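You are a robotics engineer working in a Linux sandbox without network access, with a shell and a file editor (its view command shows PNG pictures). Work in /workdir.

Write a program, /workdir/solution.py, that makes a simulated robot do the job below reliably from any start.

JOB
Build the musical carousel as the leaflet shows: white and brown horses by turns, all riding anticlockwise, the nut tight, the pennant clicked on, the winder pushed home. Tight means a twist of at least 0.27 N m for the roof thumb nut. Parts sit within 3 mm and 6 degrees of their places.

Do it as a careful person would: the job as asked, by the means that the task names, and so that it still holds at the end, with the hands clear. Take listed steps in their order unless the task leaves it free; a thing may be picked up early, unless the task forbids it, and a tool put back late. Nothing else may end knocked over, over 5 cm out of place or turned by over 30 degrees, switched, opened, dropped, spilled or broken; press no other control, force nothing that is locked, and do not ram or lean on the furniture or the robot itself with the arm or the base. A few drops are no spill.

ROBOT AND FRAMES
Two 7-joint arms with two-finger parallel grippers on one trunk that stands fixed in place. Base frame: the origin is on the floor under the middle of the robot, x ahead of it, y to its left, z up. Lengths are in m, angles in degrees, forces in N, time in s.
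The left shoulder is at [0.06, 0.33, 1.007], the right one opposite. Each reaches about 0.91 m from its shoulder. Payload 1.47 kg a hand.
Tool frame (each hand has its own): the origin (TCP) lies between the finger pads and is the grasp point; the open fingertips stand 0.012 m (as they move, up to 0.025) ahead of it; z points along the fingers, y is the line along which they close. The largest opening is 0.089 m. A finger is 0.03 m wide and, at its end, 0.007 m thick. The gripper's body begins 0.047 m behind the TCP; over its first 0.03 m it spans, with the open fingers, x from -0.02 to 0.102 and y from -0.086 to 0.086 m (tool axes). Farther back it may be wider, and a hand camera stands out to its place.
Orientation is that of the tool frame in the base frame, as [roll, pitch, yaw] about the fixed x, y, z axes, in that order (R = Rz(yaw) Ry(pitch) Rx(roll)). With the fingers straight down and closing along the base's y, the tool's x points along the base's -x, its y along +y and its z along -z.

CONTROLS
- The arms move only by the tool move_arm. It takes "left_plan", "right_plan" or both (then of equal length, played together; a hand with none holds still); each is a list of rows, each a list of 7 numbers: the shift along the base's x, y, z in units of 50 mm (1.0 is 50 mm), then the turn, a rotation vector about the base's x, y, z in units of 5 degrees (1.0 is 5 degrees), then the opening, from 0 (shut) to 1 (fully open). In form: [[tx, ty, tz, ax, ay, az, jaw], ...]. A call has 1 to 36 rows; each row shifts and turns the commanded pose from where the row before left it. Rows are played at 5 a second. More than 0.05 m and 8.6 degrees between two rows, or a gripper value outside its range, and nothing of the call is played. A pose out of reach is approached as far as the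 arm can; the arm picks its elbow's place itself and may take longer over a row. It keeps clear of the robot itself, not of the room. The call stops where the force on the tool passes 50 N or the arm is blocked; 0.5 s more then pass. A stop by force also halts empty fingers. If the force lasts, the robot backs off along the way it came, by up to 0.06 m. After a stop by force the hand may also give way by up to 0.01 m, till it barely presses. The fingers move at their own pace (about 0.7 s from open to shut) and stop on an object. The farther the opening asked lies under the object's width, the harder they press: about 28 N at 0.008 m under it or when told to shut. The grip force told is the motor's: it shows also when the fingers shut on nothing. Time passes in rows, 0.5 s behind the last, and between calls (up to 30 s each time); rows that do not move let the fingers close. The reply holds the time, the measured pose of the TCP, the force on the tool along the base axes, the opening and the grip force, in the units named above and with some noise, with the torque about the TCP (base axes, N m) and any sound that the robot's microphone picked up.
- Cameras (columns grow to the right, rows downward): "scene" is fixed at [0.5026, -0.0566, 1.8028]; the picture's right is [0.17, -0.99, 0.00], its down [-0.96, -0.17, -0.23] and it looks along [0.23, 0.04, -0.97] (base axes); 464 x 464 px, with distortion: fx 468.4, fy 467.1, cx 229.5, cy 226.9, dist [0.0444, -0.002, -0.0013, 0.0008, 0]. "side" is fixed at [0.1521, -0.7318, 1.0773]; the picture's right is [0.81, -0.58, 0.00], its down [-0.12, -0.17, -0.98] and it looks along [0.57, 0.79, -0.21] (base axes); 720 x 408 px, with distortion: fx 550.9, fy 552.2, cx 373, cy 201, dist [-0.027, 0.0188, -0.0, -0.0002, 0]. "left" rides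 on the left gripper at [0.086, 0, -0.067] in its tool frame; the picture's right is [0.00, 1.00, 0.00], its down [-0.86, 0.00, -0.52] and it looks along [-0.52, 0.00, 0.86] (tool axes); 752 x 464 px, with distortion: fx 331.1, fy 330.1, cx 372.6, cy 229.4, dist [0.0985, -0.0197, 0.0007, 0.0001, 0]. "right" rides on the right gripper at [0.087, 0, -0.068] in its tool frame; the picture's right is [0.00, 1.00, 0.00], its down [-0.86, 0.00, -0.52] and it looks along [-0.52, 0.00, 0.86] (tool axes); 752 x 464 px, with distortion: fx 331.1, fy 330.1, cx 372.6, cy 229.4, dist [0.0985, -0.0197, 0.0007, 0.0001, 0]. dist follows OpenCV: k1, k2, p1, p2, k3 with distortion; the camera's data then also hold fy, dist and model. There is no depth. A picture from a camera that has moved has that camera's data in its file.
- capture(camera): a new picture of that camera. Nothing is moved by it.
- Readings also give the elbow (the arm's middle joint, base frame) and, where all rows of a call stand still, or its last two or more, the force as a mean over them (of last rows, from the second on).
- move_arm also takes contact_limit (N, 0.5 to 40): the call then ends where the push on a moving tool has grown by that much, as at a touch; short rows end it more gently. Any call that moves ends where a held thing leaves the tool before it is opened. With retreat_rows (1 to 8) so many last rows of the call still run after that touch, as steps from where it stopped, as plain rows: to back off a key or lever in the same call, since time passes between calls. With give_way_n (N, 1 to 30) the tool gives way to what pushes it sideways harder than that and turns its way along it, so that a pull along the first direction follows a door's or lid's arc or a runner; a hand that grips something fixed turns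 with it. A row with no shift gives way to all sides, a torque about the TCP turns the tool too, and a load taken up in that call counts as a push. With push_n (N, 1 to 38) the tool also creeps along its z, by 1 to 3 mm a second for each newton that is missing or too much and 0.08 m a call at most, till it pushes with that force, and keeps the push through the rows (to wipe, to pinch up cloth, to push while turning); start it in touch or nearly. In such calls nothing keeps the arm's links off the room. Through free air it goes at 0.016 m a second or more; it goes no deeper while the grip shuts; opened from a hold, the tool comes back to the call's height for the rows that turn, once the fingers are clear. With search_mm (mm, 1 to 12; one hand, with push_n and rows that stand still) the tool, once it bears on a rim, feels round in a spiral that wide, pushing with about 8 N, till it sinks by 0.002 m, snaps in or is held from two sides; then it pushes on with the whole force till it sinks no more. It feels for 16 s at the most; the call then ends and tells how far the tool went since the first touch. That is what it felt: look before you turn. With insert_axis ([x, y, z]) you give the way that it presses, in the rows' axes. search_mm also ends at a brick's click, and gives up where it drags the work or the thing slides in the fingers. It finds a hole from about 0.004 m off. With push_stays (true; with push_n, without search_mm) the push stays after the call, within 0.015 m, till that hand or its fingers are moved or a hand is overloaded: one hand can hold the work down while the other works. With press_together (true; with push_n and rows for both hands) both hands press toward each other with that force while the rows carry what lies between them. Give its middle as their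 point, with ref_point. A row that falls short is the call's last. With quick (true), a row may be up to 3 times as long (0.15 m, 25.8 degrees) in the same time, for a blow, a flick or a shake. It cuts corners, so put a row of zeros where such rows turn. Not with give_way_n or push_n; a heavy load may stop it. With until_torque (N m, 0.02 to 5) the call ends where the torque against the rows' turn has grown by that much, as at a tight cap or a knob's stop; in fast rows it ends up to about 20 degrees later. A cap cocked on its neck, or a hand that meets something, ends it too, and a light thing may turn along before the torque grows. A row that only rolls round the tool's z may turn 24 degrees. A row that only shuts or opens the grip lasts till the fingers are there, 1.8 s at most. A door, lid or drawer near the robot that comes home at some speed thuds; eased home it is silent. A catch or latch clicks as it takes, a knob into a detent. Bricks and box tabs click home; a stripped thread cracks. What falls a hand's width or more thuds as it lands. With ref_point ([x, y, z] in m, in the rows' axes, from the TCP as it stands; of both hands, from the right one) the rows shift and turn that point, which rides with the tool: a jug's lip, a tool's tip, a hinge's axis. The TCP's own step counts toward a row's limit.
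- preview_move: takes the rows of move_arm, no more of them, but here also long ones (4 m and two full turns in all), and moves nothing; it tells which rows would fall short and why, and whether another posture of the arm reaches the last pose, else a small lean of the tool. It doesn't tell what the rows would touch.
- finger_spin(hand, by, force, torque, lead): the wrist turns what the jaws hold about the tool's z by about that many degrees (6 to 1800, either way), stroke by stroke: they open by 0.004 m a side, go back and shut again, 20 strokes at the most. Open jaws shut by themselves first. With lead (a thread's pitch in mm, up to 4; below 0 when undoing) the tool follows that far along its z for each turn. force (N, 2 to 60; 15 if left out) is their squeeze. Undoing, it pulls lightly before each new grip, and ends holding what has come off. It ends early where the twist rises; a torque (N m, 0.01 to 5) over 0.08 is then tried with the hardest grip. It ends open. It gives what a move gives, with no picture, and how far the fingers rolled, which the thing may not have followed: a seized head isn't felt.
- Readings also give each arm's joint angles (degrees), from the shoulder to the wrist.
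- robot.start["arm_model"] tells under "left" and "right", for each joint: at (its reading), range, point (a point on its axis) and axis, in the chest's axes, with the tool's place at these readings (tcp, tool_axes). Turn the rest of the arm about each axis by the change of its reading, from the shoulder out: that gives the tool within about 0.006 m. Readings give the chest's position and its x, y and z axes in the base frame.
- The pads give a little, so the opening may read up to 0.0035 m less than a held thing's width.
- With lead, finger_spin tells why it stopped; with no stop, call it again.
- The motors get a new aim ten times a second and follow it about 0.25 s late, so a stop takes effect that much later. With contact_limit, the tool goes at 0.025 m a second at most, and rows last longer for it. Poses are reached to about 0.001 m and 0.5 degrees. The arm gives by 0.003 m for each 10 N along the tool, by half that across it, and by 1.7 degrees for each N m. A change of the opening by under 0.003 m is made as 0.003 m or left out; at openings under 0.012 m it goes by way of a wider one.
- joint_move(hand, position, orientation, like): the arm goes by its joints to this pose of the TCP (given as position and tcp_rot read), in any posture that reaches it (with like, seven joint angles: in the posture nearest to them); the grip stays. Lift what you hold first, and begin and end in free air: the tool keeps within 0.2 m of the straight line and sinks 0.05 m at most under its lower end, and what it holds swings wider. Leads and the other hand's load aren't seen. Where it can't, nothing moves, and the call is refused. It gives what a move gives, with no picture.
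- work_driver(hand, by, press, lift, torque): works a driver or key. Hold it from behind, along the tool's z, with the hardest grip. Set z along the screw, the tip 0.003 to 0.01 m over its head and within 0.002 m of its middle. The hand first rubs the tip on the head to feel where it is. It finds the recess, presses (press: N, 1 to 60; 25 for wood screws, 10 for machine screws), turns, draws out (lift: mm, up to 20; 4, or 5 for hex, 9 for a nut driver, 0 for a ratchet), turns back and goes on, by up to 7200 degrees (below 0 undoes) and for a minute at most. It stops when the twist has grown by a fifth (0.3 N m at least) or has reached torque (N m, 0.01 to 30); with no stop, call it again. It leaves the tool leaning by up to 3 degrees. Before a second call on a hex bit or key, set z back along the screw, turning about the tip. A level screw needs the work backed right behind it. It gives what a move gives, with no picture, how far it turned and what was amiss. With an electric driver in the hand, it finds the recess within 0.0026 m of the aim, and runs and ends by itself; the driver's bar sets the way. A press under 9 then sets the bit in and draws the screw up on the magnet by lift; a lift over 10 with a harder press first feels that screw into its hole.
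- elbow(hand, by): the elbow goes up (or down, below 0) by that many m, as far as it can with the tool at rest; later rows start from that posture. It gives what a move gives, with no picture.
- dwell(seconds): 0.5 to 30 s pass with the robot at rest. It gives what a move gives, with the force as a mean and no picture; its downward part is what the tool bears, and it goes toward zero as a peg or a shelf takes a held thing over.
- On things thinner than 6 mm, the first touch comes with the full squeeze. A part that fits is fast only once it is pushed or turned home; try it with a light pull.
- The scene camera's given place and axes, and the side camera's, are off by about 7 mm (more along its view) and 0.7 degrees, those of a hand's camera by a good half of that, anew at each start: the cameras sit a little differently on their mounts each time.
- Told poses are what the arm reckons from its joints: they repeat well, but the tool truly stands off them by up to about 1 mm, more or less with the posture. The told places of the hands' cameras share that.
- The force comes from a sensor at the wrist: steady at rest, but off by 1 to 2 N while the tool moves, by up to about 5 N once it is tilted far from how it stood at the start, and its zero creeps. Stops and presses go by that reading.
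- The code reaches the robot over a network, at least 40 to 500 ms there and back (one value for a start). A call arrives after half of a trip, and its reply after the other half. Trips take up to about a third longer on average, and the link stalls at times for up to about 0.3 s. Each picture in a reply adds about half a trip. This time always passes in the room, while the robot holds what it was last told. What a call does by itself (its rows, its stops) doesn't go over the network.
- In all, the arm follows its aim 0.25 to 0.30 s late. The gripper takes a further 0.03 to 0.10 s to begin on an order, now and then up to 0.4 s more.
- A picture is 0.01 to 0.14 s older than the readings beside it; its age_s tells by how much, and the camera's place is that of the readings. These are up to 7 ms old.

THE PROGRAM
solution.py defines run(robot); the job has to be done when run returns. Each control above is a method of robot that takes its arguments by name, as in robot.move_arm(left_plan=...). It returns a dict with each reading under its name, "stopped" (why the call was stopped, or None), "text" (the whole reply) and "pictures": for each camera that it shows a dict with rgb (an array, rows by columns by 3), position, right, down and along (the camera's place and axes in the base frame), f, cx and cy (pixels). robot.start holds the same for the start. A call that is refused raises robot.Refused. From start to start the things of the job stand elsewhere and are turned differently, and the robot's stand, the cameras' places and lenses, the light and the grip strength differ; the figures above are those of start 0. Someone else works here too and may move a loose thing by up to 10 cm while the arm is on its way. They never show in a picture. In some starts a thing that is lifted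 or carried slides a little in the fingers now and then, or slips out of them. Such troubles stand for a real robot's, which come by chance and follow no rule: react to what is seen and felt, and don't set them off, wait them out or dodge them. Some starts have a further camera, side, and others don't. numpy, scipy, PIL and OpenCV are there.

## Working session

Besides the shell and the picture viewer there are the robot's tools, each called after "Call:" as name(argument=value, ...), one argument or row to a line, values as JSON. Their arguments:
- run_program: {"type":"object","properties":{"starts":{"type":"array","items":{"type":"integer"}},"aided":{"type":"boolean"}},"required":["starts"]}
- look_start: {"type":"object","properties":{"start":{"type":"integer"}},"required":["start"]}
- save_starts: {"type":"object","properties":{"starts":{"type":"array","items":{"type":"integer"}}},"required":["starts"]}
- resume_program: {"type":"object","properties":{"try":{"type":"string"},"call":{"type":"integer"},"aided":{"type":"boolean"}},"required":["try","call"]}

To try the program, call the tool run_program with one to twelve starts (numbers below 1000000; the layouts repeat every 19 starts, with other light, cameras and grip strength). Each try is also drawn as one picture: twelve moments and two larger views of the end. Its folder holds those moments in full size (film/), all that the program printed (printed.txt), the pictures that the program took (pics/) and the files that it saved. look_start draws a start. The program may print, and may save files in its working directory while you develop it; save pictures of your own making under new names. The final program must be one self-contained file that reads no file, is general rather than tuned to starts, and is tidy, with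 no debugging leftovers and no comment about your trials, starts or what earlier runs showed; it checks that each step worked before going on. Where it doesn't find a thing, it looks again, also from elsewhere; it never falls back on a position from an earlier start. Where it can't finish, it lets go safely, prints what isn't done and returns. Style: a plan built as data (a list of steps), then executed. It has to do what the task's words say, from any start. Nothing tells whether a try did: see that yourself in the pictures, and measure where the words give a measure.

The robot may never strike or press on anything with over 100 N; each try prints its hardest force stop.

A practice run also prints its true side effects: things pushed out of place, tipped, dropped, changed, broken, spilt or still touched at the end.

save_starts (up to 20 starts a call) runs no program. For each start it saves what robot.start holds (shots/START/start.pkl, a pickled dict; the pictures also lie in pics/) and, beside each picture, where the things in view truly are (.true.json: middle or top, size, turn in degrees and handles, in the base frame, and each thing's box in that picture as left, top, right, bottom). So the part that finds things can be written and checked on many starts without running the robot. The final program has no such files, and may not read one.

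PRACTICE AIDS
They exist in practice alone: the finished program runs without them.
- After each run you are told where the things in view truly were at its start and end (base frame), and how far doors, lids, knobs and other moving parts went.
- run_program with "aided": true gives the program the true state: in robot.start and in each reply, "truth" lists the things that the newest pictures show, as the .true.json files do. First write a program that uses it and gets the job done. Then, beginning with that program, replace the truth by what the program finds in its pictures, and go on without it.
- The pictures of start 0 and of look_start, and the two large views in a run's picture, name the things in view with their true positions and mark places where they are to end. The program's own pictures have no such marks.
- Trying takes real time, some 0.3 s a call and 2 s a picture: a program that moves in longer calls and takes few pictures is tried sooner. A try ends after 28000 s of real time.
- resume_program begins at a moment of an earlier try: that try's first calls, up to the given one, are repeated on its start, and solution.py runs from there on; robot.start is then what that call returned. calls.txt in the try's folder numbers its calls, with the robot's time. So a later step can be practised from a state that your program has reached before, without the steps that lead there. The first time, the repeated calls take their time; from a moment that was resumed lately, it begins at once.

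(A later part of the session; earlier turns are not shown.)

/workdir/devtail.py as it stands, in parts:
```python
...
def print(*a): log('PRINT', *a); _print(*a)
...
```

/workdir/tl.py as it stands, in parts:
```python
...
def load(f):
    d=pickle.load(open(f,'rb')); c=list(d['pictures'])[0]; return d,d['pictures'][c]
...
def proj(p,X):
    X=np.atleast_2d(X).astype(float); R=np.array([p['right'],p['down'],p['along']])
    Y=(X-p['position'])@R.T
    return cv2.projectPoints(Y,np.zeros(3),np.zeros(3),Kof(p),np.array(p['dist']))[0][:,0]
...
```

Call:
run_program(
  starts=[124,125,126,127,128,129,130,131,132,133,134,135],
)

```text
start 124: the program ran to its end; ended at 1287 s after 641 calls; force stops 0; side effects: none; picture: runs/043_start124/film.png
truly, at the start (base frame, m): carousel drum middle [0.708, 0.017, 0.854], turned -90.0 degrees; music movement middle [0.581, 0.182, 0.762], turned -90.0 degrees; drum cover middle [0.775, 0.299, 0.756], turned -90.0 degrees; carousel platform middle [0.615, 0.301, 0.758], turned -90.0 degrees; white carousel horse middle [0.58, -0.12, 0.797], turned -90.0 degrees; brown carousel horse middle [0.581, -0.21, 0.797], turned -90.0 degrees; white carousel horse middle [0.582, -0.3, 0.797], turned -90.0 degrees; brown carousel horse middle [0.646, -0.164, 0.797], turned -90.0 degrees; mirror column middle [0.645, -0.267, 0.792], turned -90.0 degrees; carousel roof middle [0.77, -0.256, 0.769], turned -90.0 degrees; carousel winder middle [0.656, 0.183, 0.764], turned -90.0 degrees; roof thumb nut middle [0.577, 0.107, 0.761], turned -90.0 degrees; carousel pennant middle [0.578, -0.029, 0.768], turned -90.0 degrees; carousel project board middle [0.708, 0.019, 0.751], turned -90.0 degrees
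truly, at the end (base frame, m): carousel drum middle [0.712, 0.019, 0.854], turned -92.0 degrees; music movement middle [0.711, -0.009, 0.774], turned -92.0 degrees; drum cover middle [0.713, 0.021, 0.796], turned -92.0 degrees; carousel platform middle [0.712, 0.021, 0.813], turned -93.0 degrees; white carousel horse middle [0.713, -0.024, 0.856], turned -3.0 degrees; brown carousel horse middle [0.667, 0.021, 0.856], turned -93.0 degrees; white carousel horse middle [0.712, 0.066, 0.856], turned 177.0 degrees; brown carousel horse middle [0.756, 0.021, 0.856], turned 87.0 degrees; mirror column middle [0.713, 0.021, 0.865], turned -92.0 degrees; carousel roof middle [0.713, 0.021, 0.928], turned -91.0 degrees; carousel winder middle [0.711, -0.053, 0.773], turned -92.0 degrees; roof thumb nut middle [0.713, 0.021, 0.961], turned -83.0 degrees; carousel pennant middle [0.712, 0.014, 0.985], turned -90.0 degrees
Once more, since the first white horse sits 0.7 mm and 4.3 degrees off.
The carousel is built.

start 125: the program ran to its end; ended at 1609 s after 718 calls; force stops 0; side effects: none; picture: runs/043_start125/film.png
truly, at the start (base frame, m): carousel drum middle [0.71, -0.002, 0.854], turned -90.0 degrees; music movement middle [0.585, 0.165, 0.762], turned -90.0 degrees; drum cover middle [0.78, 0.28, 0.756], turned -90.0 degrees; carousel platform middle [0.62, 0.283, 0.758], turned -90.0 degrees; white carousel horse middle [0.581, -0.137, 0.797], turned -90.0 degrees; brown carousel horse middle [0.581, -0.227, 0.797], turned -90.0 degrees; white carousel horse middle [0.581, -0.317, 0.797], turned -90.0 degrees; brown carousel horse middle [0.646, -0.182, 0.797], turned -90.0 degrees; mirror column middle [0.645, -0.285,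 0.792], turned -90.0 degrees; carousel roof middle [0.77, -0.275, 0.769], turned -90.0 degrees; carousel winder middle [0.66, 0.164, 0.764], turned -90.0 degrees; roof thumb nut middle [0.58, 0.09, 0.761], turned -90.0 degrees; carousel pennant middle [0.58, -0.047, 0.768], turned -90.0 degrees
truly, at the end (base frame, m): carousel drum middle [0.713, 0.001, 0.854], turned -92.0 degrees; music movement middle [0.712, -0.027, 0.774], turned -92.0 degrees; drum cover middle [0.713, 0.003, 0.796], turned -92.0 degrees; carousel platform middle [0.713, 0.003, 0.813], turned -93.0 degrees; white carousel horse middle [0.712, -0.044, 0.856], turned -6.0 degrees; brown carousel horse middle [0.669, 0.003, 0.856], turned -92.0 degrees; white carousel horse middle [0.716, 0.048, 0.856], turned 178.0 degrees; brown carousel horse middle [0.758, 0.0, 0.856], turned 86.0 degrees; mirror column middle [0.713, 0.002, 0.865], turned -91.0 degrees; carousel roof middle [0.713, 0.002, 0.928], turned -92.0 degrees; carousel winder middle [0.711, -0.071, 0.773], turned -92.0 degrees; roof thumb nut middle [0.713, 0.003, 0.961], turned -83.0 degrees; carousel pennant middle [0.713, -0.004, 0.985], turned -91.0 degrees
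Once more, since the first white horse sits 0.2 mm and 4.1 degrees off.
Once more, since the pennant sits 0.4 mm and 164.1 degrees off.
Once more, since no hand can take the pennant as it lies.
The carousel is built.

start 126: the program ran to its end; ended at 4378 s after 1675 calls; force stops 0; side effects: none; picture: runs/043_start126/film.png
truly, at the start (base frame, m): carousel drum middle [0.709, 0.016, 0.854], turned -90.0 degrees; music movement middle [0.584, 0.183, 0.762], turned -90.0 degrees; drum cover middle [0.779, 0.298, 0.756], turned -90.0 degrees; carousel platform middle [0.619, 0.301, 0.758], turned -90.0 degrees; white carousel horse middle [0.581, -0.12, 0.797], turned -90.0 degrees; brown carousel horse middle [0.581, -0.21, 0.797], turned -90.0 degrees; white carousel horse middle [0.581, -0.3, 0.797], turned -90.0 degrees; brown carousel horse middle [0.646, -0.164, 0.797], turned -90.0 degrees; mirror column middle [0.645, -0.267, 0.792], turned -90.0 degrees; carousel roof middle [0.77, -0.257, 0.769], turned -90.0 degrees; carousel winder middle [0.659, 0.182, 0.764], turned -90.0 degrees; roof thumb nut middle [0.579, 0.108, 0.761], turned -90.0 degrees; carousel pennant middle [0.579, -0.029, 0.768], turned -90.0 degrees
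truly, at the end (base frame, m): carousel drum middle [0.715, 0.034, 0.854], turned -92.0 degrees; music movement middle [0.714, 0.005, 0.774], turned -92.0 degrees; drum cover middle [0.715, 0.035, 0.796], turned -92.0 degrees; carousel platform middle [0.715, 0.035, 0.813], turned -93.0 degrees; white carousel horse middle [0.714, -0.01, 0.856], turned -5.0 degrees; brown carousel horse middle [0.76, 0.035, 0.856], turned 87.0 degrees; white carousel horse middle [0.717, 0.08, 0.856], turned 180.0 degrees; brown carousel horse middle [0.671, 0.036, 0.856], turned -93.0 degrees; mirror column middle [0.715, 0.035, 0.865], turned -98.0 degrees; carousel roof middle [0.715, 0.035, 0.928], turned -92.0 degrees; carousel winder middle [0.66, 0.183, 0.764], turned -89.0 degrees; roof thumb nut middle [0.715, 0.035, 0.961], turned -87.0 degrees; carousel pennant middle [0.715, 0.028, 0.985], turned -92.0 degrees
Once more, since the platform slipped out of the fingers.
Once more, since the winder isn't to be seen in its place.
Once more, since the winder can't be set upright.
Once more, since the winder can't be set upright.
Once more, since the winder can't be set upright.
Once more, since the winder can't be set upright.
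Once more, since the winder can't be set upright.
Stopped, since the winder can't be set upright.
Not done: push home the winder, level the winder.

start 127: the program ran to its end; ended at 1736 s after 750 calls; force stops 0; side effects: none; picture: runs/043_start127/film.png
truly, at the start (base frame, m): carousel drum middle [0.71, -0.002, 0.854], turned -90.0 degrees; music movement middle [0.585, 0.165, 0.762], turned -90.0 degrees; drum cover middle [0.78, 0.28, 0.756], turned -90.0 degrees; carousel platform middle [0.62, 0.283, 0.758], turned -90.0 degrees; white carousel horse middle [0.581, -0.137, 0.797], turned -90.0 degrees; brown carousel horse middle [0.581, -0.227, 0.797], turned -90.0 degrees; white carousel horse middle [0.581, -0.317, 0.797], turned -90.0 degrees; brown carousel horse middle [0.646, -0.182, 0.797], turned -90.0 degrees; mirror column middle [0.645, -0.285, 0.792], turned -90.0 degrees; carousel roof middle [0.77, -0.275, 0.769], turned -90.0 degrees; carousel winder middle [0.66, 0.164, 0.764], turned -90.0 degrees; roof thumb nut middle [0.58, 0.09, 0.761], turned -90.0 degrees; carousel pennant middle [0.58, -0.047, 0.768], turned -90.0 degrees
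truly, at the end (base frame, m): carousel drum middle [0.713, -0.001, 0.854], turned -91.0 degrees; music movement middle [0.713, -0.029, 0.774], turned -91.0 degrees; drum cover middle [0.713, 0.0, 0.796], turned -92.0 degrees; carousel platform middle [0.713, 0.001, 0.813], turned -92.0 degrees; white carousel horse middle [0.714, -0.044, 0.856], turned -3.0 degrees; brown carousel horse middle [0.76, 0.001, 0.856], turned 89.0 degrees; white carousel horse middle [0.712, 0.046, 0.856], turned -179.0 degrees; brown carousel horse middle [0.67, 0.0, 0.856], turned -89.0 degrees; mirror column middle [0.713, 0.001, 0.865], turned -91.0 degrees; carousel roof middle [0.713, 0.001, 0.928], turned -92.0 degrees; carousel winder middle [0.712, -0.073, 0.773], turned -91.0 degrees; roof thumb nut middle [0.713, 0.0, 0.961], turned -83.0 degrees; carousel pennant middle [0.713, -0.006, 0.985], turned -92.0 degrees
Once more, since the fingers didn't get hold of the movement.
Once more, since the first white horse sits 0.3 mm and 4.1 degrees off.
Once more, since the roof slipped out of the fingers.
The carousel is built.

start 128: the program ran to its end; ended at 1711 s after 719 calls; force stops 0; side effects: none; picture: runs/043_start128/film.png
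truly, at the start (base frame, m): carousel drum middle [0.71, 0.014, 0.854], turned -91.0 degrees; music movement middle [0.588, 0.183, 0.762], turned -91.0 degrees; drum cover middle [0.785, 0.294, 0.756], turned -91.0 degrees; carousel platform middle [0.625, 0.3, 0.758], turned -91.0 degrees; white carousel horse middle [0.579, -0.12, 0.797], turned -91.0 degrees; brown carousel horse middle [0.577, -0.21, 0.797], turned -91.0 degrees; white carousel horse middle [0.575, -0.3, 0.797], turned -91.0 degrees; brown carousel horse middle [0.643, -0.166, 0.797], turned -91.0 degrees; mirror column middle [0.64, -0.268, 0.792], turned -91.0 degrees; carousel roof middle [0.765, -0.261, 0.769], turned -91.0 degrees; carousel winder middle [0.663, 0.181, 0.764], turned -91.0 degrees; roof thumb nut middle [0.582, 0.108, 0.761], turned -91.0 degrees; carousel pennant middle [0.579, -0.029, 0.768], turned -91.0 degrees; carousel project board middle [0.71, 0.015, 0.751], turned -91.0 degrees
truly, at the end (base frame, m): carousel drum middle [0.712, 0.015, 0.854], turned -93.0 degrees; music movement middle [0.711, -0.013, 0.774], turned -94.0 degrees; drum cover middle [0.712, 0.017, 0.796], turned -72.0 degrees; carousel platform middle [0.712, 0.016, 0.813], turned -94.0 degrees; white carousel horse middle [0.711, -0.029, 0.856], turned -4.0 degrees; brown carousel horse middle [0.669, 0.018, 0.856], turned -93.0 degrees; white carousel horse middle [0.714, 0.06, 0.856], turned 178.0 degrees; brown carousel horse middle [0.759, 0.015, 0.856], turned 88.0 degrees; mirror column middle [0.712, 0.016, 0.865], turned -92.0 degrees; carousel roof middle [0.712, 0.016, 0.928], turned -93.0 degrees; carousel winder middle [0.708, -0.057, 0.773], turned -93.0 degrees; roof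 thumb nut middle [0.712, 0.017, 0.961], turned -83.0 degrees; carousel pennant middle [0.712, 0.01, 0.985], turned -94.0 degrees
Once more, since the cover slipped out of the fingers.
Once more, since the column slipped out of the fingers.
Once more, since the column slipped out of the fingers.
The carousel is built.

start 129: the program ran to its end; ended at 1276 s after 635 calls; force stops 0; side effects: none; picture: runs/043_start129/film.png
truly, at the start (base frame, m): carousel drum middle [0.705, -0.013, 0.854], turned -92.0 degrees; music movement middle [0.585, 0.157, 0.762], turned -92.0 degrees; drum cover middle [0.783, 0.266, 0.756], turned -92.0 degrees; carousel platform middle [0.624, 0.274, 0.758], turned -92.0 degrees; white carousel horse middle [0.572, -0.145, 0.797], turned -92.0 degrees; brown carousel horse middle [0.57, -0.235, 0.797], turned -92.0 degrees; white carousel horse middle [0.567, -0.325, 0.797], turned -92.0 degrees; brown carousel horse middle [0.636, -0.192, 0.797], turned -92.0 degrees; mirror column middle [0.631, -0.294, 0.792], turned -92.0 degrees; carousel roof middle [0.757, -0.288, 0.769], turned -92.0 degrees; carousel winder middle [0.66, 0.154, 0.764], turned -92.0 degrees; roof thumb nut middle [0.578, 0.082, 0.761], turned -92.0 degrees; carousel pennant middle [0.574, -0.054, 0.768], turned -92.0 degrees
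truly, at the end (base frame, m): carousel drum middle [0.709, -0.011, 0.854], turned -94.0 degrees; music movement middle [0.707, -0.04, 0.774], turned -95.0 degrees; drum cover middle [0.709, -0.01, 0.796], turned -94.0 degrees; carousel platform middle [0.709, -0.01, 0.813], turned -95.0 degrees; white carousel horse middle [0.707, -0.055, 0.856], turned -6.0 degrees; brown carousel horse middle [0.664, -0.006, 0.856], turned -96.0 degrees; white carousel horse middle [0.713, 0.035, 0.856], turned 175.0 degrees; brown carousel horse middle [0.756, -0.014, 0.856], turned 84.0 degrees; mirror column middle [0.709, -0.01, 0.865], turned -94.0 degrees; carousel roof middle [0.709, -0.01, 0.928], turned -94.0 degrees; carousel winder middle [0.704, -0.084, 0.773], turned -94.0 degrees; roof thumb nut middle [0.709, -0.01, 0.961], turned -87.0 degrees; carousel pennant middle [0.709, -0.017, 0.985], turned -92.0 degrees
Once more, since the first white horse sits 0.7 mm and 4.3 degrees off.
The carousel is built.

start 130: the program ran to its end; ended at 1437 s after 686 calls; force stops 0; side effects: none; picture: runs/043_start130/film.png
truly, at the start (base frame, m): carousel drum middle [0.714, 0.016, 0.854], turned -90.0 degrees; music movement middle [0.59, 0.183, 0.762], turned -90.0 degrees; drum cover middle [0.785, 0.297, 0.756], turned -90.0 degrees; carousel platform middle [0.625, 0.301, 0.758], turned -90.0 degrees; white carousel horse middle [0.586, -0.12, 0.797], turned -90.0 degrees; brown carousel horse middle [0.586, -0.21, 0.797], turned -90.0 degrees; white carousel horse middle [0.585, -0.3, 0.797], turned -90.0 degrees; brown carousel horse middle [0.65, -0.165, 0.797], turned -90.0 degrees; mirror column middle [0.649, -0.268,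 0.792], turned -90.0 degrees; carousel roof middle [0.774, -0.258, 0.769], turned -90.0 degrees; carousel winder middle [0.665, 0.182, 0.764], turned -90.0 degrees; roof thumb nut middle [0.584, 0.108, 0.761], turned -90.0 degrees; carousel pennant middle [0.584, -0.029, 0.768], turned -90.0 degrees; carousel project board middle [0.714, 0.017, 0.751], turned -90.0 degrees
truly, at the end (base frame, m): carousel drum middle [0.714, 0.019, 0.854], turned -89.0 degrees; music movement middle [0.715, -0.009, 0.774], turned -90.0 degrees; drum cover middle [0.714, 0.02, 0.796], turned -90.0 degrees; carousel platform middle [0.714, 0.021, 0.813], turned -91.0 degrees; white carousel horse middle [0.716, -0.024, 0.856], turned 0.0 degrees; brown carousel horse middle [0.669, 0.02, 0.856], turned -91.0 degrees; white carousel horse middle [0.713, 0.065, 0.856], turned -179.0 degrees; brown carousel horse middle [0.759, 0.023, 0.856], turned 90.0 degrees; mirror column middle [0.714, 0.021, 0.865], turned -90.0 degrees; carousel roof middle [0.714, 0.021, 0.928], turned -89.0 degrees; carousel winder middle [0.715, -0.053, 0.773], turned -89.0 degrees; roof thumb nut middle [0.714, 0.021, 0.961], turned -82.0 degrees; carousel pennant middle [0.714, 0.014, 0.985], turned -88.0 degrees
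Once more, since the fingers didn't get hold of the movement.
Once more, since the first white horse sits 0.6 mm and 4.3 degrees off.
The carousel is built.

start 131: the program ran to its end; ended at 2665 s after 690 calls; force stops 0; side effects: none; picture: runs/043_start131/film.png
truly, at the start (base frame, m): carousel drum middle [0.701, 0.003, 0.854], turned -92.0 degrees; music movement middle [0.58, 0.173, 0.762], turned -92.0 degrees; drum cover middle [0.778, 0.282, 0.756], turned -92.0 degrees; carousel platform middle [0.618, 0.29, 0.758], turned -92.0 degrees; white carousel horse middle [0.569, -0.129, 0.797], turned -92.0 degrees; brown carousel horse middle [0.566, -0.219, 0.797], turned -92.0 degrees; white carousel horse middle [0.564, -0.309, 0.797], turned -92.0 degrees; brown carousel horse middle [0.632, -0.176, 0.797], turned -92.0 degrees; mirror column middle [0.628, -0.279, 0.792], turned -92.0 degrees; carousel roof middle [0.753, -0.272, 0.769], turned -92.0 degrees; carousel winder middle [0.655, 0.17, 0.764], turned -92.0 degrees; roof thumb nut middle [0.573, 0.098, 0.761], turned -92.0 degrees; carousel pennant middle [0.57, -0.039, 0.768], turned -92.0 degrees; carousel project board middle [0.701, 0.004, 0.751], turned -92.0 degrees
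truly, at the end (base frame, m): carousel drum middle [0.7, 0.003, 0.854], turned -92.0 degrees; music movement middle [0.7, -0.026, 0.774], turned -92.0 degrees; drum cover middle [0.7, 0.005, 0.796], turned -91.0 degrees; carousel platform middle [0.7, 0.004, 0.813], turned 179.0 degrees; white carousel horse middle [0.569, -0.13, 0.797], turned -92.0 degrees; brown carousel horse middle [0.222, -0.038, 0.052], turned 131.0 degrees; white carousel horse middle [0.564, -0.31, 0.797], turned -92.0 degrees; brown carousel horse middle [0.633, -0.177, 0.797], turned -92.0 degrees; mirror column middle [0.628, -0.279, 0.792], turned -92.0 degrees; carousel roof middle [0.753, -0.272, 0.769], turned -92.0 degrees; carousel winder middle [0.698, -0.069, 0.773], turned -92.0 degrees; roof thumb nut middle [0.573, 0.098, 0.761], turned -92.0 degrees; carousel pennant middle [0.57, -0.039, 0.768], turned -92.0 degrees
Once more, since the fingers didn't get hold of the movement.
Once more, since the cover slipped out of the fingers.
Once more, since the left hand fell short of its aim.
Once more, since the first brown horse slipped out of the fingers.
Once more, since no hand can take the first brown horse as it lies.
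Once more, since the first brown horse is not to be found.
Once more, since the first brown horse is not to be found.
Once more, since the first brown horse is not to be found.
Once more, since the first brown horse is not to be found.
Stopped, since the first brown horse is not to be found.
Not done: mount the first brown horse, mount the second brown horse, mount the first white horse, mount the second white horse, straighten the first brown horse, straighten the second brown horse, straighten the first white horse, straighten the second white horse, set in the column, set in the roof, screw on the nut, tighten the nut, set in the pennant, click on the pennant, push home the winder, level the winder.

start 132: the program ran to its end; ended at 1410 s after 616 calls; force stops 0; side effects: none; picture: runs/043_start132/film.png
truly, at the start (base frame, m): carousel drum middle [0.704, 0.007, 0.854], turned -91.0 degrees; music movement middle [0.583, 0.176, 0.762], turned -91.0 degrees; drum cover middle [0.781, 0.287, 0.756], turned -91.0 degrees; carousel platform middle [0.621, 0.294, 0.758], turned -91.0 degrees; white carousel horse middle [0.573, -0.126, 0.797], turned -91.0 degrees; brown carousel horse middle [0.571, -0.216, 0.797], turned -91.0 degrees; white carousel horse middle [0.568, -0.306, 0.797], turned -91.0 degrees; brown carousel horse middle [0.636, -0.172, 0.797], turned -91.0 degrees; mirror column middle [0.633, -0.275, 0.792], turned -91.0 degrees; carousel roof middle [0.758, -0.268, 0.769], turned -91.0 degrees; carousel winder middle [0.658, 0.174, 0.764], turned -91.0 degrees; roof thumb nut middle [0.576, 0.102, 0.761], turned -91.0 degrees; carousel pennant middle [0.573, -0.035, 0.768], turned -91.0 degrees; carousel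 project board middle [0.704, 0.009, 0.751], turned -91.0 degrees
truly, at the end (base frame, m): carousel drum middle [0.707, 0.01, 0.854], turned -92.0 degrees; music movement middle [0.706, -0.018, 0.774], turned -93.0 degrees; drum cover middle [0.707, 0.012, 0.796], turned -92.0 degrees; carousel platform middle [0.707, 0.012, 0.813], turned -93.0 degrees; white carousel horse middle [0.707, -0.032, 0.856], turned -4.0 degrees; brown carousel horse middle [0.661, 0.012, 0.856], turned -93.0 degrees; white carousel horse middle [0.708, 0.055, 0.856], turned 179.0 degrees; brown carousel horse middle [0.754, 0.011, 0.856], turned 88.0 degrees; mirror column middle [0.707, 0.011, 0.865], turned -92.0 degrees; carousel roof middle [0.707, 0.011, 0.928], turned -92.0 degrees; carousel winder middle [0.704, -0.062, 0.773], turned -92.0 degrees; roof thumb nut middle [0.707, 0.012, 0.961], turned -80.0 degrees; carousel pennant middle [0.706, 0.005, 0.985], turned -93.0 degrees
Once more, since the roof isn't where it was.
The carousel is built.

start 133: the program ran to its end; ended at 2448 s after 613 calls; force stops 0; side effects: mc horse2 on the floor; picture: runs/043_start133/film.png
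truly, at the start (base frame, m): carousel drum middle [0.704, -0.012, 0.854], turned -91.0 degrees; music movement middle [0.582, 0.157, 0.762], turned -91.0 degrees; drum cover middle [0.779, 0.268, 0.756], turned -91.0 degrees; carousel platform middle [0.62, 0.274, 0.758], turned -91.0 degrees; white carousel horse middle [0.573, -0.146, 0.797], turned -91.0 degrees; brown carousel horse middle [0.572, -0.236, 0.797], turned -91.0 degrees; white carousel horse middle [0.57, -0.326, 0.797], turned -91.0 degrees; brown carousel horse middle [0.637, -0.192, 0.797], turned -91.0 degrees; mirror column middle [0.634, -0.295, 0.792], turned -91.0 degrees; carousel roof middle [0.759, -0.287, 0.769], turned -91.0 degrees; carousel winder middle [0.657, 0.155, 0.764], turned -91.0 degrees; roof thumb nut middle [0.576, 0.082, 0.761], turned -91.0 degrees; carousel pennant middle [0.573, -0.055, 0.768], turned -91.0 degrees; carousel project board middle [0.704, -0.011, 0.751], turned -91.0 degrees
truly, at the end (base frame, m): carousel drum middle [0.704, -0.01, 0.854], turned -91.0 degrees; music movement middle [0.704, -0.038, 0.774], turned -92.0 degrees; drum cover middle [0.704, -0.009, 0.796], turned -91.0 degrees; carousel platform middle [0.704, -0.008, 0.813], turned -93.0 degrees; white carousel horse middle [0.574, -0.147, 0.797], turned -91.0 degrees; brown carousel horse middle [0.659, -0.008, 0.856], turned -93.0 degrees; white carousel horse middle [0.445, -0.285, 0.006], turned 134.0 degrees; brown carousel horse middle [0.749, -0.009, 0.856], turned 86.0 degrees; mirror column middle [0.634, -0.294, 0.792], turned -91.0 degrees; carousel roof middle [0.759, -0.287, 0.769], turned -91.0 degrees; carousel winder middle [0.702, -0.082, 0.773], turned -91.0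 degrees; roof thumb nut middle [0.576, 0.082, 0.761], turned -91.0 degrees; carousel pennant middle [0.573, -0.055, 0.768], turned -91.0 degrees
Once more, since the first white horse slipped out of the fingers.
Once more, since no hand can take the first white horse as it lies.
Once more, since no hand can take the first white horse as it lies.
Once more, since the first white horse is not to be found.
Once more, since the first white horse is not to be found.
Once more, since the first white horse is not to be found.
Stopped, since no hand can take the first white horse as it lies.
Not done: mount the first white horse, mount the second white horse, straighten the first brown horse, straighten the second brown horse, straighten the first white horse, straighten the second white horse, set in the column, set in the roof, screw on the nut, tighten the nut, set in the pennant, click on the pennant, push home the winder, level the winder.

start 134: the program ran to its end; ended at 1578 s after 760 calls; force stops 0; side effects: none; picture: runs/043_start134/film.png
truly, at the start (base frame, m): carousel drum middle [0.707, 0.003, 0.854], turned -90.0 degrees; music movement middle [0.582, 0.17, 0.762], turned -90.0 degrees; drum cover middle [0.777, 0.284, 0.756], turned -90.0 degrees; carousel platform middle [0.617, 0.288, 0.758], turned -90.0 degrees; white carousel horse middle [0.578, -0.133, 0.797], turned -90.0 degrees; brown carousel horse middle [0.578, -0.223, 0.797], turned -90.0 degrees; white carousel horse middle [0.578, -0.313, 0.797], turned -90.0 degrees; brown carousel horse middle [0.643, -0.178, 0.797], turned -90.0 degrees; mirror column middle [0.641, -0.281, 0.792], turned -90.0 degrees; carousel roof middle [0.766, -0.271, 0.769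], turned -90.0 degrees; carousel winder middle [0.657, 0.169, 0.764], turned -90.0 degrees; roof thumb nut middle [0.577, 0.095, 0.761], turned -90.0 degrees; carousel pennant middle [0.577, -0.042, 0.768], turned -90.0 degrees; carousel project board middle [0.707, 0.004, 0.751], turned -90.0 degrees
truly, at the end (base frame, m): carousel drum middle [0.709, 0.005, 0.854], turned -92.0 degrees; music movement middle [0.708, -0.023, 0.774], turned -92.0 degrees; drum cover middle [0.709, 0.007, 0.796], turned -92.0 degrees; carousel platform middle [0.709, 0.007, 0.813], turned -93.0 degrees; white carousel horse middle [0.708, -0.038, 0.856], turned -5.0 degrees; brown carousel horse middle [0.663, 0.007, 0.856], turned -94.0 degrees; white carousel horse middle [0.709, 0.05, 0.856], turned 177.0 degrees; brown carousel horse middle [0.754, 0.006, 0.856], turned 86.0 degrees; mirror column middle [0.709, 0.007, 0.865], turned -89.0 degrees; carousel roof middle [0.709, 0.007, 0.928], turned -92.0 degrees; carousel winder middle [0.707, -0.067, 0.773], turned -92.0 degrees; roof thumb nut middle [0.709, 0.007, 0.961], turned -84.0 degrees; carousel pennant middle [0.709, 0.0, 0.985], turned -91.0 degrees
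Once more, since the first white horse sits 0.7 mm and 4.4 degrees off.
Once more, since the column slipped out of the fingers.
Once more, since the column slipped out of the fingers.
The carousel is built.

start 135: the program ran to its end; ended at 1457 s after 672 calls; force stops 0; side effects: none; picture: runs/043_start135/film.png
truly, at the start (base frame, m): carousel drum middle [0.704, 0.017, 0.854], turned -92.0 degrees; music movement middle [0.584, 0.188, 0.762], turned -92.0 degrees; drum cover middle [0.782, 0.297, 0.756], turned -92.0 degrees; carousel platform middle [0.622, 0.304, 0.758], turned -92.0 degrees; white carousel horse middle [0.571, -0.114, 0.797], turned -92.0 degrees; brown carousel horse middle [0.569, -0.204, 0.797], turned -92.0 degrees; white carousel horse middle [0.566, -0.294, 0.797], turned -92.0 degrees; brown carousel horse middle [0.635, -0.161, 0.797], turned -92.0 degrees; mirror column middle [0.63, -0.264, 0.792], turned -92.0 degrees; carousel roof middle [0.756, -0.258, 0.769], turned -92.0 degrees; carousel winder middle [0.659, 0.185, 0.764], turned -92.0 degrees; roof thumb nut middle [0.577, 0.113, 0.761], turned -92.0 degrees; carousel pennant middle [0.572, -0.024, 0.768], turned -92.0 degrees
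truly, at the end (base frame, m): carousel drum middle [0.705, 0.021, 0.854], turned -93.0 degrees; music movement middle [0.705, -0.007, 0.774], turned -93.0 degrees; drum cover middle [0.705, 0.022, 0.796], turned -92.0 degrees; carousel platform middle [0.705, 0.023, 0.813], turned -94.0 degrees; white carousel horse middle [0.702, -0.022, 0.856], turned -5.0 degrees; brown carousel horse middle [0.659, 0.024, 0.856], turned -93.0 degrees; white carousel horse middle [0.707, 0.067, 0.856], turned 177.0 degrees; brown carousel horse middle [0.751, 0.021, 0.856], turned 87.0 degrees; mirror column middle [0.705, 0.022, 0.865], turned -93.0 degrees; carousel roof middle [0.705, 0.022, 0.928], turned -94.0 degrees; carousel winder middle [0.702, -0.051, 0.773], turned -93.0 degrees; roof thumb nut middle [0.705, 0.023, 0.961], turned -83.0 degrees; carousel pennant middle [0.705, 0.016, 0.985], turned -93.0 degrees
Once more, since the pennant sits 2.2 mm and 170.8 degrees off.
Once more, since no hand can take the pennant as it lies.
The carousel is built.
```

```bash
cd /workdir; ls runs/043_start131 runs/043_start131/film; head -5 runs/043_start131/calls.txt | cut -c1-300; wc -l runs/043_start131/calls.txt; ls runs/043_start131/pics | wc -l
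```

```text
runs/043_start131:
calls.txt
film
film.png
pics
printed.txt
solution.py

runs/043_start131/film:
00_0s.png
01_67s.png
02_130s.png
03_240s.png
04_383s.png
05_533s.png
06_831s.png
07_1152s.png
08_1483s.png
09_1853s.png
10_2172s.png
11_2665s.png
1 4.6 s joint_move
2 9.1 s joint_move
3 9.3 s capture
4 15.3 s move_arm
5 15.6 s capture
690 runs/043_start131/calls.txt
500
```

View /workdir/runs/043_start131/film.png

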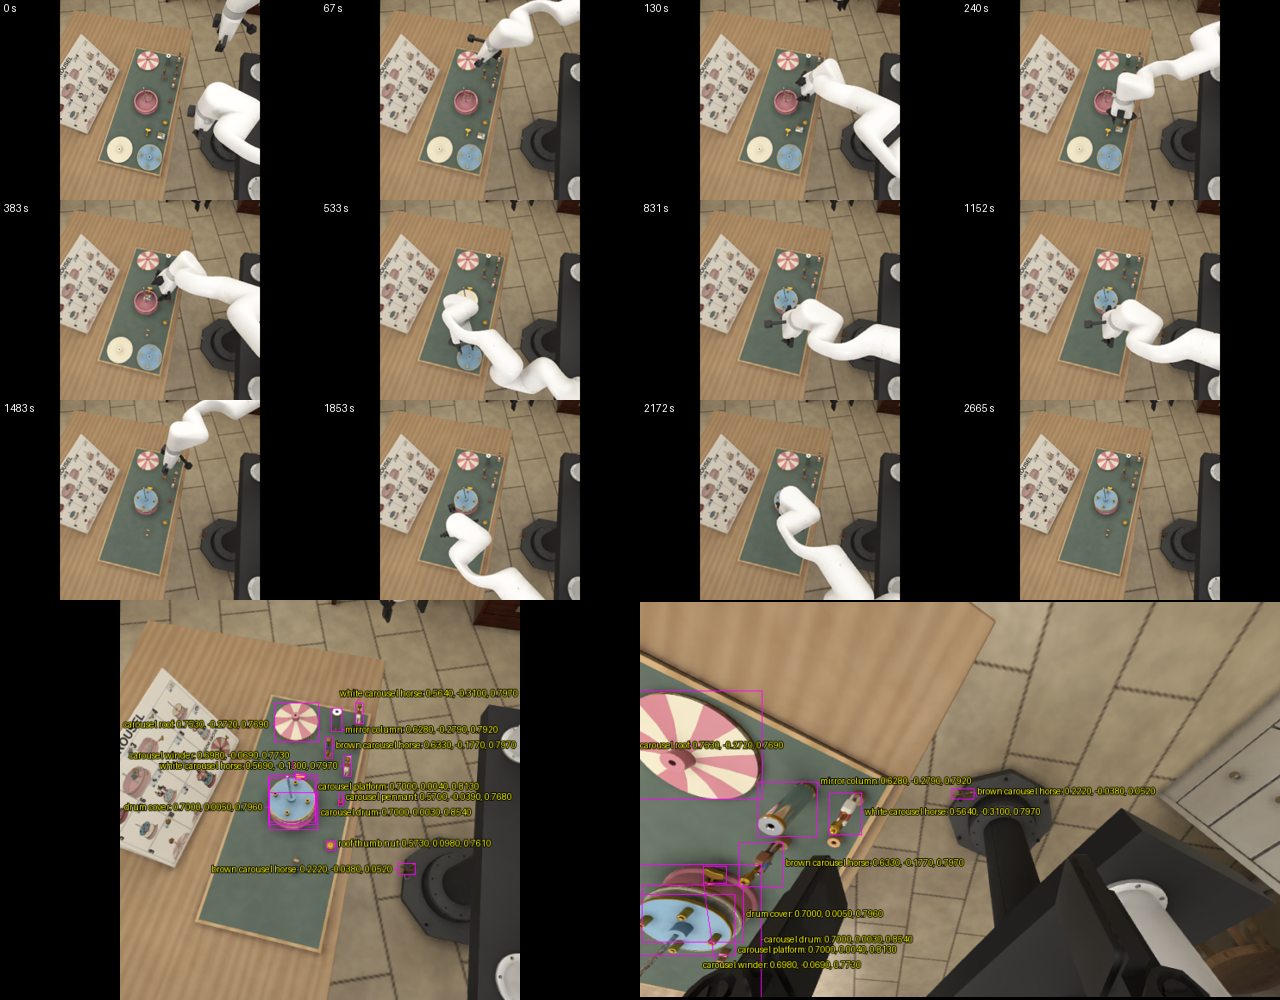

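```bash
cd /workdir && cat > pics_pos.py <<'E'
"""pics_pos.py RUN.START FROM TO: the calls of a try with the tool's place at each hand picture."""
import sys,glob,json,re,numpy as np
r,s=sys.argv[1].split('.'); d=glob.glob('runs/%03d_start%s'%(int(r),s))[0]
calls=[l.split() for l in open(d+'/calls.txt')]
js=sorted(glob.glob(d+'/pics/*.json')); print(len(js),js[:3],js[-1],len([c for c in calls if c[-1]=='capture']))
caps=[c for c in calls if c[-1]=='capture']
lo,hi=int(sys.argv[2]),int(sys.argv[3])
out=[]
for c in calls:
    n=int(c[0])
    if lo<=n<=hi:
        t=''
        if c[-1]=='capture':
            k=caps.index(c)
            if k<len(js):
                j=json.load(open(js[k])); t=js[k].split('/')[-1][:-5]+str(np.round(j['position'],2))
        out.append('%s@%s%s'%(c[0],c[1],' '+t if t else ''))
print(' | '.join(out))
E
python pics_pos.py 43.131 290 400; ls runs/043_start131/pics | head
```

```text
250 ['runs/043_start131/pics/000_left.json', 'runs/043_start131/pics/000_right.json', 'runs/043_start131/pics/000_scene.json'] runs/043_start131/pics/749_right.json 246
290@846.0 323_left[0.68 0.29 1.01] | 291@854.6 | 292@854.8 325_left[0.53 0.26 0.92] | 293@858.4 | 294@858.6 328_left[0.7  0.21 1.05] | 295@864.6 | 296@864.8 331_right[ 0.66 -0.1   0.99] | 297@869.1 | 298@903.5 | 299@903.7 333_right[ 0.52 -0.14  0.97] | 300@907.5 | 301@907.8 335_right[ 0.68 -0.28  1.01] | 302@916.3 | 303@917.4 | 304@917.6 337_right[ 0.53 -0.25  0.92] | 305@926.7 | 306@926.9 339_right[ 0.69 -0.2   1.05] | 307@931.1 | 308@935.6 | 309@935.9 343_left[0.72 0.13 0.99] | 310@939.9 | 311@940.1 345_left[0.59 0.07 0.97] | 312@948.8 | 313@950.0 | 314@950.2 348_left[0.59 0.26 1.01] | 315@960.3 | 316@960.5 350_left[0.69 0.23 1.06] | 317@964.8 | 318@1000.9 | 319@1001.1 353_right[ 0.71 -0.12  0.99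] | 320@1011.7 | 321@1011.9 355_right[ 0.58 -0.06  0.98] | 322@1015.3 | 323@1015.5 358_right[ 0.59 -0.25  1.01] | 324@1021.3 | 325@1021.5 361_right[ 0.68 -0.22  1.05] | 326@1025.8 | 327@1032.2 | 328@1032.4 364_left[0.61 0.13 0.99] | 329@1043.7 | 330@1043.9 367_left[0.77 0.26 1.01] | 331@1047.4 | 332@1047.6 369_left[0.67 0.3  0.92] | 333@1053.4 | 334@1053.7 371_left[0.7  0.18 1.06] | 335@1058.2 | 336@1089.3 | 337@1090.5 | 338@1099.1 | 339@1103.1 | 340@1103.3 374_right[ 0.6  -0.12  0.99] | 341@1103.8 376_right[ 0.77 -0.25  1.01] | 342@1107.9 | 343@1109.1 | 344@1117.3 | 345@1120.3 | 346@1124.0 | 347@1129.7 | 348@1129.9 378_right[ 0.67 -0.29  0.92] | 349@1133.6 | 350@1133.8 380_right[ 0.69 -0.17  1.06] | 351@1142.1 | 352@1142.3 387_left[ 0.55 -0.13  0.96] | 353@1145.7 | 354@1145.9 388_right[ 0.7  -0.31  0.93] | 355@1151.7 | 356@1151.9 395_left[0.67 0.11 0.99] | 357@1156.1 | 358@1161.7 | 359@1161.9 397_left[0.53 0.15 0.98] | 360@1165.8 | 361@1166.0 399_left[0.69 0.29 1.01] | 362@1174.5 | 363@1174.8 401_left[0.53 0.26 0.92] | 364@1178.2 | 365@1178.4 404_left[0.7  0.21 1.05] | 366@1184.2 | 367@1184.5 407_right[ 0.65 -0.1   0.99] | 368@1188.8 | 369@1223.1 | 370@1223.3 409_right[ 0.52 -0.14  0.98] | 371@1227.1 | 372@1227.3 411_right[ 0.67 -0.28  1.01] | 373@1236.0 | 374@1237.1 | 375@1237.3 413_right[ 0.52 -0.25  0.92] | 376@1245.6 | 377@1245.8 415_right[ 0.69 -0.2   1.05] | 378@1249.9 | 379@1254.5 | 380@1254.7 419_left[0.72 0.13 0.99] | 381@1258.7 | 382@1258.9 421_left[0.59 0.07 0.98] | 383@1267.6 | 384@1268.7 | 385@1268.9 424_left[0.59 0.26 1.01] | 386@1277.7 | 387@1277.9 426_left[0.69 0.23 1.05] | 388@1282.2 | 389@1318.3 | 390@1318.6 429_right[ 0.71 -0.12  0.99] | 391@1329.0 | 392@1329.2 431_right[ 0.58 -0.06  0.98] | 393@1332.6 | 394@1332.8 434_right[ 0.58 -0.25  1.01] | 395@1338.8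 | 396@1339.0 436_right[ 0.68 -0.22  1.05] | 397@1343.3 | 398@1349.8 | 399@1350.0 440_left[0.61 0.13 0.99] | 400@1361.5
000_left.json
000_left.png
000_right.json
000_right.png
000_scene.json
000_scene.png
000_side.json
000_side.png
004_scene.json
004_scene.png
```

```bash
cd /workdir && grep -l "horse slipped" runs/*/printed.txt runs/*/log.txt 2>/dev/null | sort | uniq; cat t24.py | head -40
```

```text
runs/036_start42/log.txt
runs/036_start42/printed.txt
runs/037_start61/log.txt
runs/037_start61/printed.txt
runs/037_start63/log.txt
runs/037_start63/printed.txt
runs/038_start66/log.txt
runs/038_start66/printed.txt
runs/038_start67/log.txt
runs/038_start67/printed.txt
runs/038_start74/log.txt
runs/038_start74/printed.txt
runs/043_start131/printed.txt
runs/043_start133/printed.txt
"""loaded routes: way points (x y z above the take) and exposure"""
from t14 import *
def trial(run,steps=None):
    D=load_state(run,25).parts['drum'].pose
    for i,st in enumerate(PLAN):
        if steps and not any(s in st.part for s in steps): continue
        b=built(*D[:2,3],yaw_of(D),i,run,25); p=b.parts[st.part]; t=time.time()
        if p.parent: continue
        h,g,seat=choose_grip(b,st,b.hands); take=p.pose@g.tool
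        put(h,shift(z=0.025)@take,g.width); h.held=p; p.parent=h; p.local=inv(g.tool); t=time.time()
        r=h.route(h.bringing(b.parts[st.base].pose@st.before(seat)),b.obstacles(h),*([b.edge] if NEW else []))
        if r is None: print(st.part,'NONE'); continue
        P=np.array([apply(q@p.local,p.surface.mean(0)) for q in [h.pose]+r]); Q=np.array([q[:3,3] for q in [h.pose]+r])
        keys=[0]+[k for k in range(1,len(Q)) if norm(Q[k]-Q[k-1])<1e-6 and np.allclose(r[k-1],r[k-2])]
        print('%-19s'%st.part,len(r),'rows, near edge %d'%(P[:,0]<0.62).sum(),*['(%.0f %.0f %.0f)'%(*P[k,:2]/MM,(Q[k,2]-take[2,3])/MM) for k in keys],'%.1fs'%(time.time()-t),flush=True)
NEW="edge" in Hand.route.__code__.co_varnames
for run in sys.argv[1].split(','): print(run); trial(run,sys.argv[2:])
```

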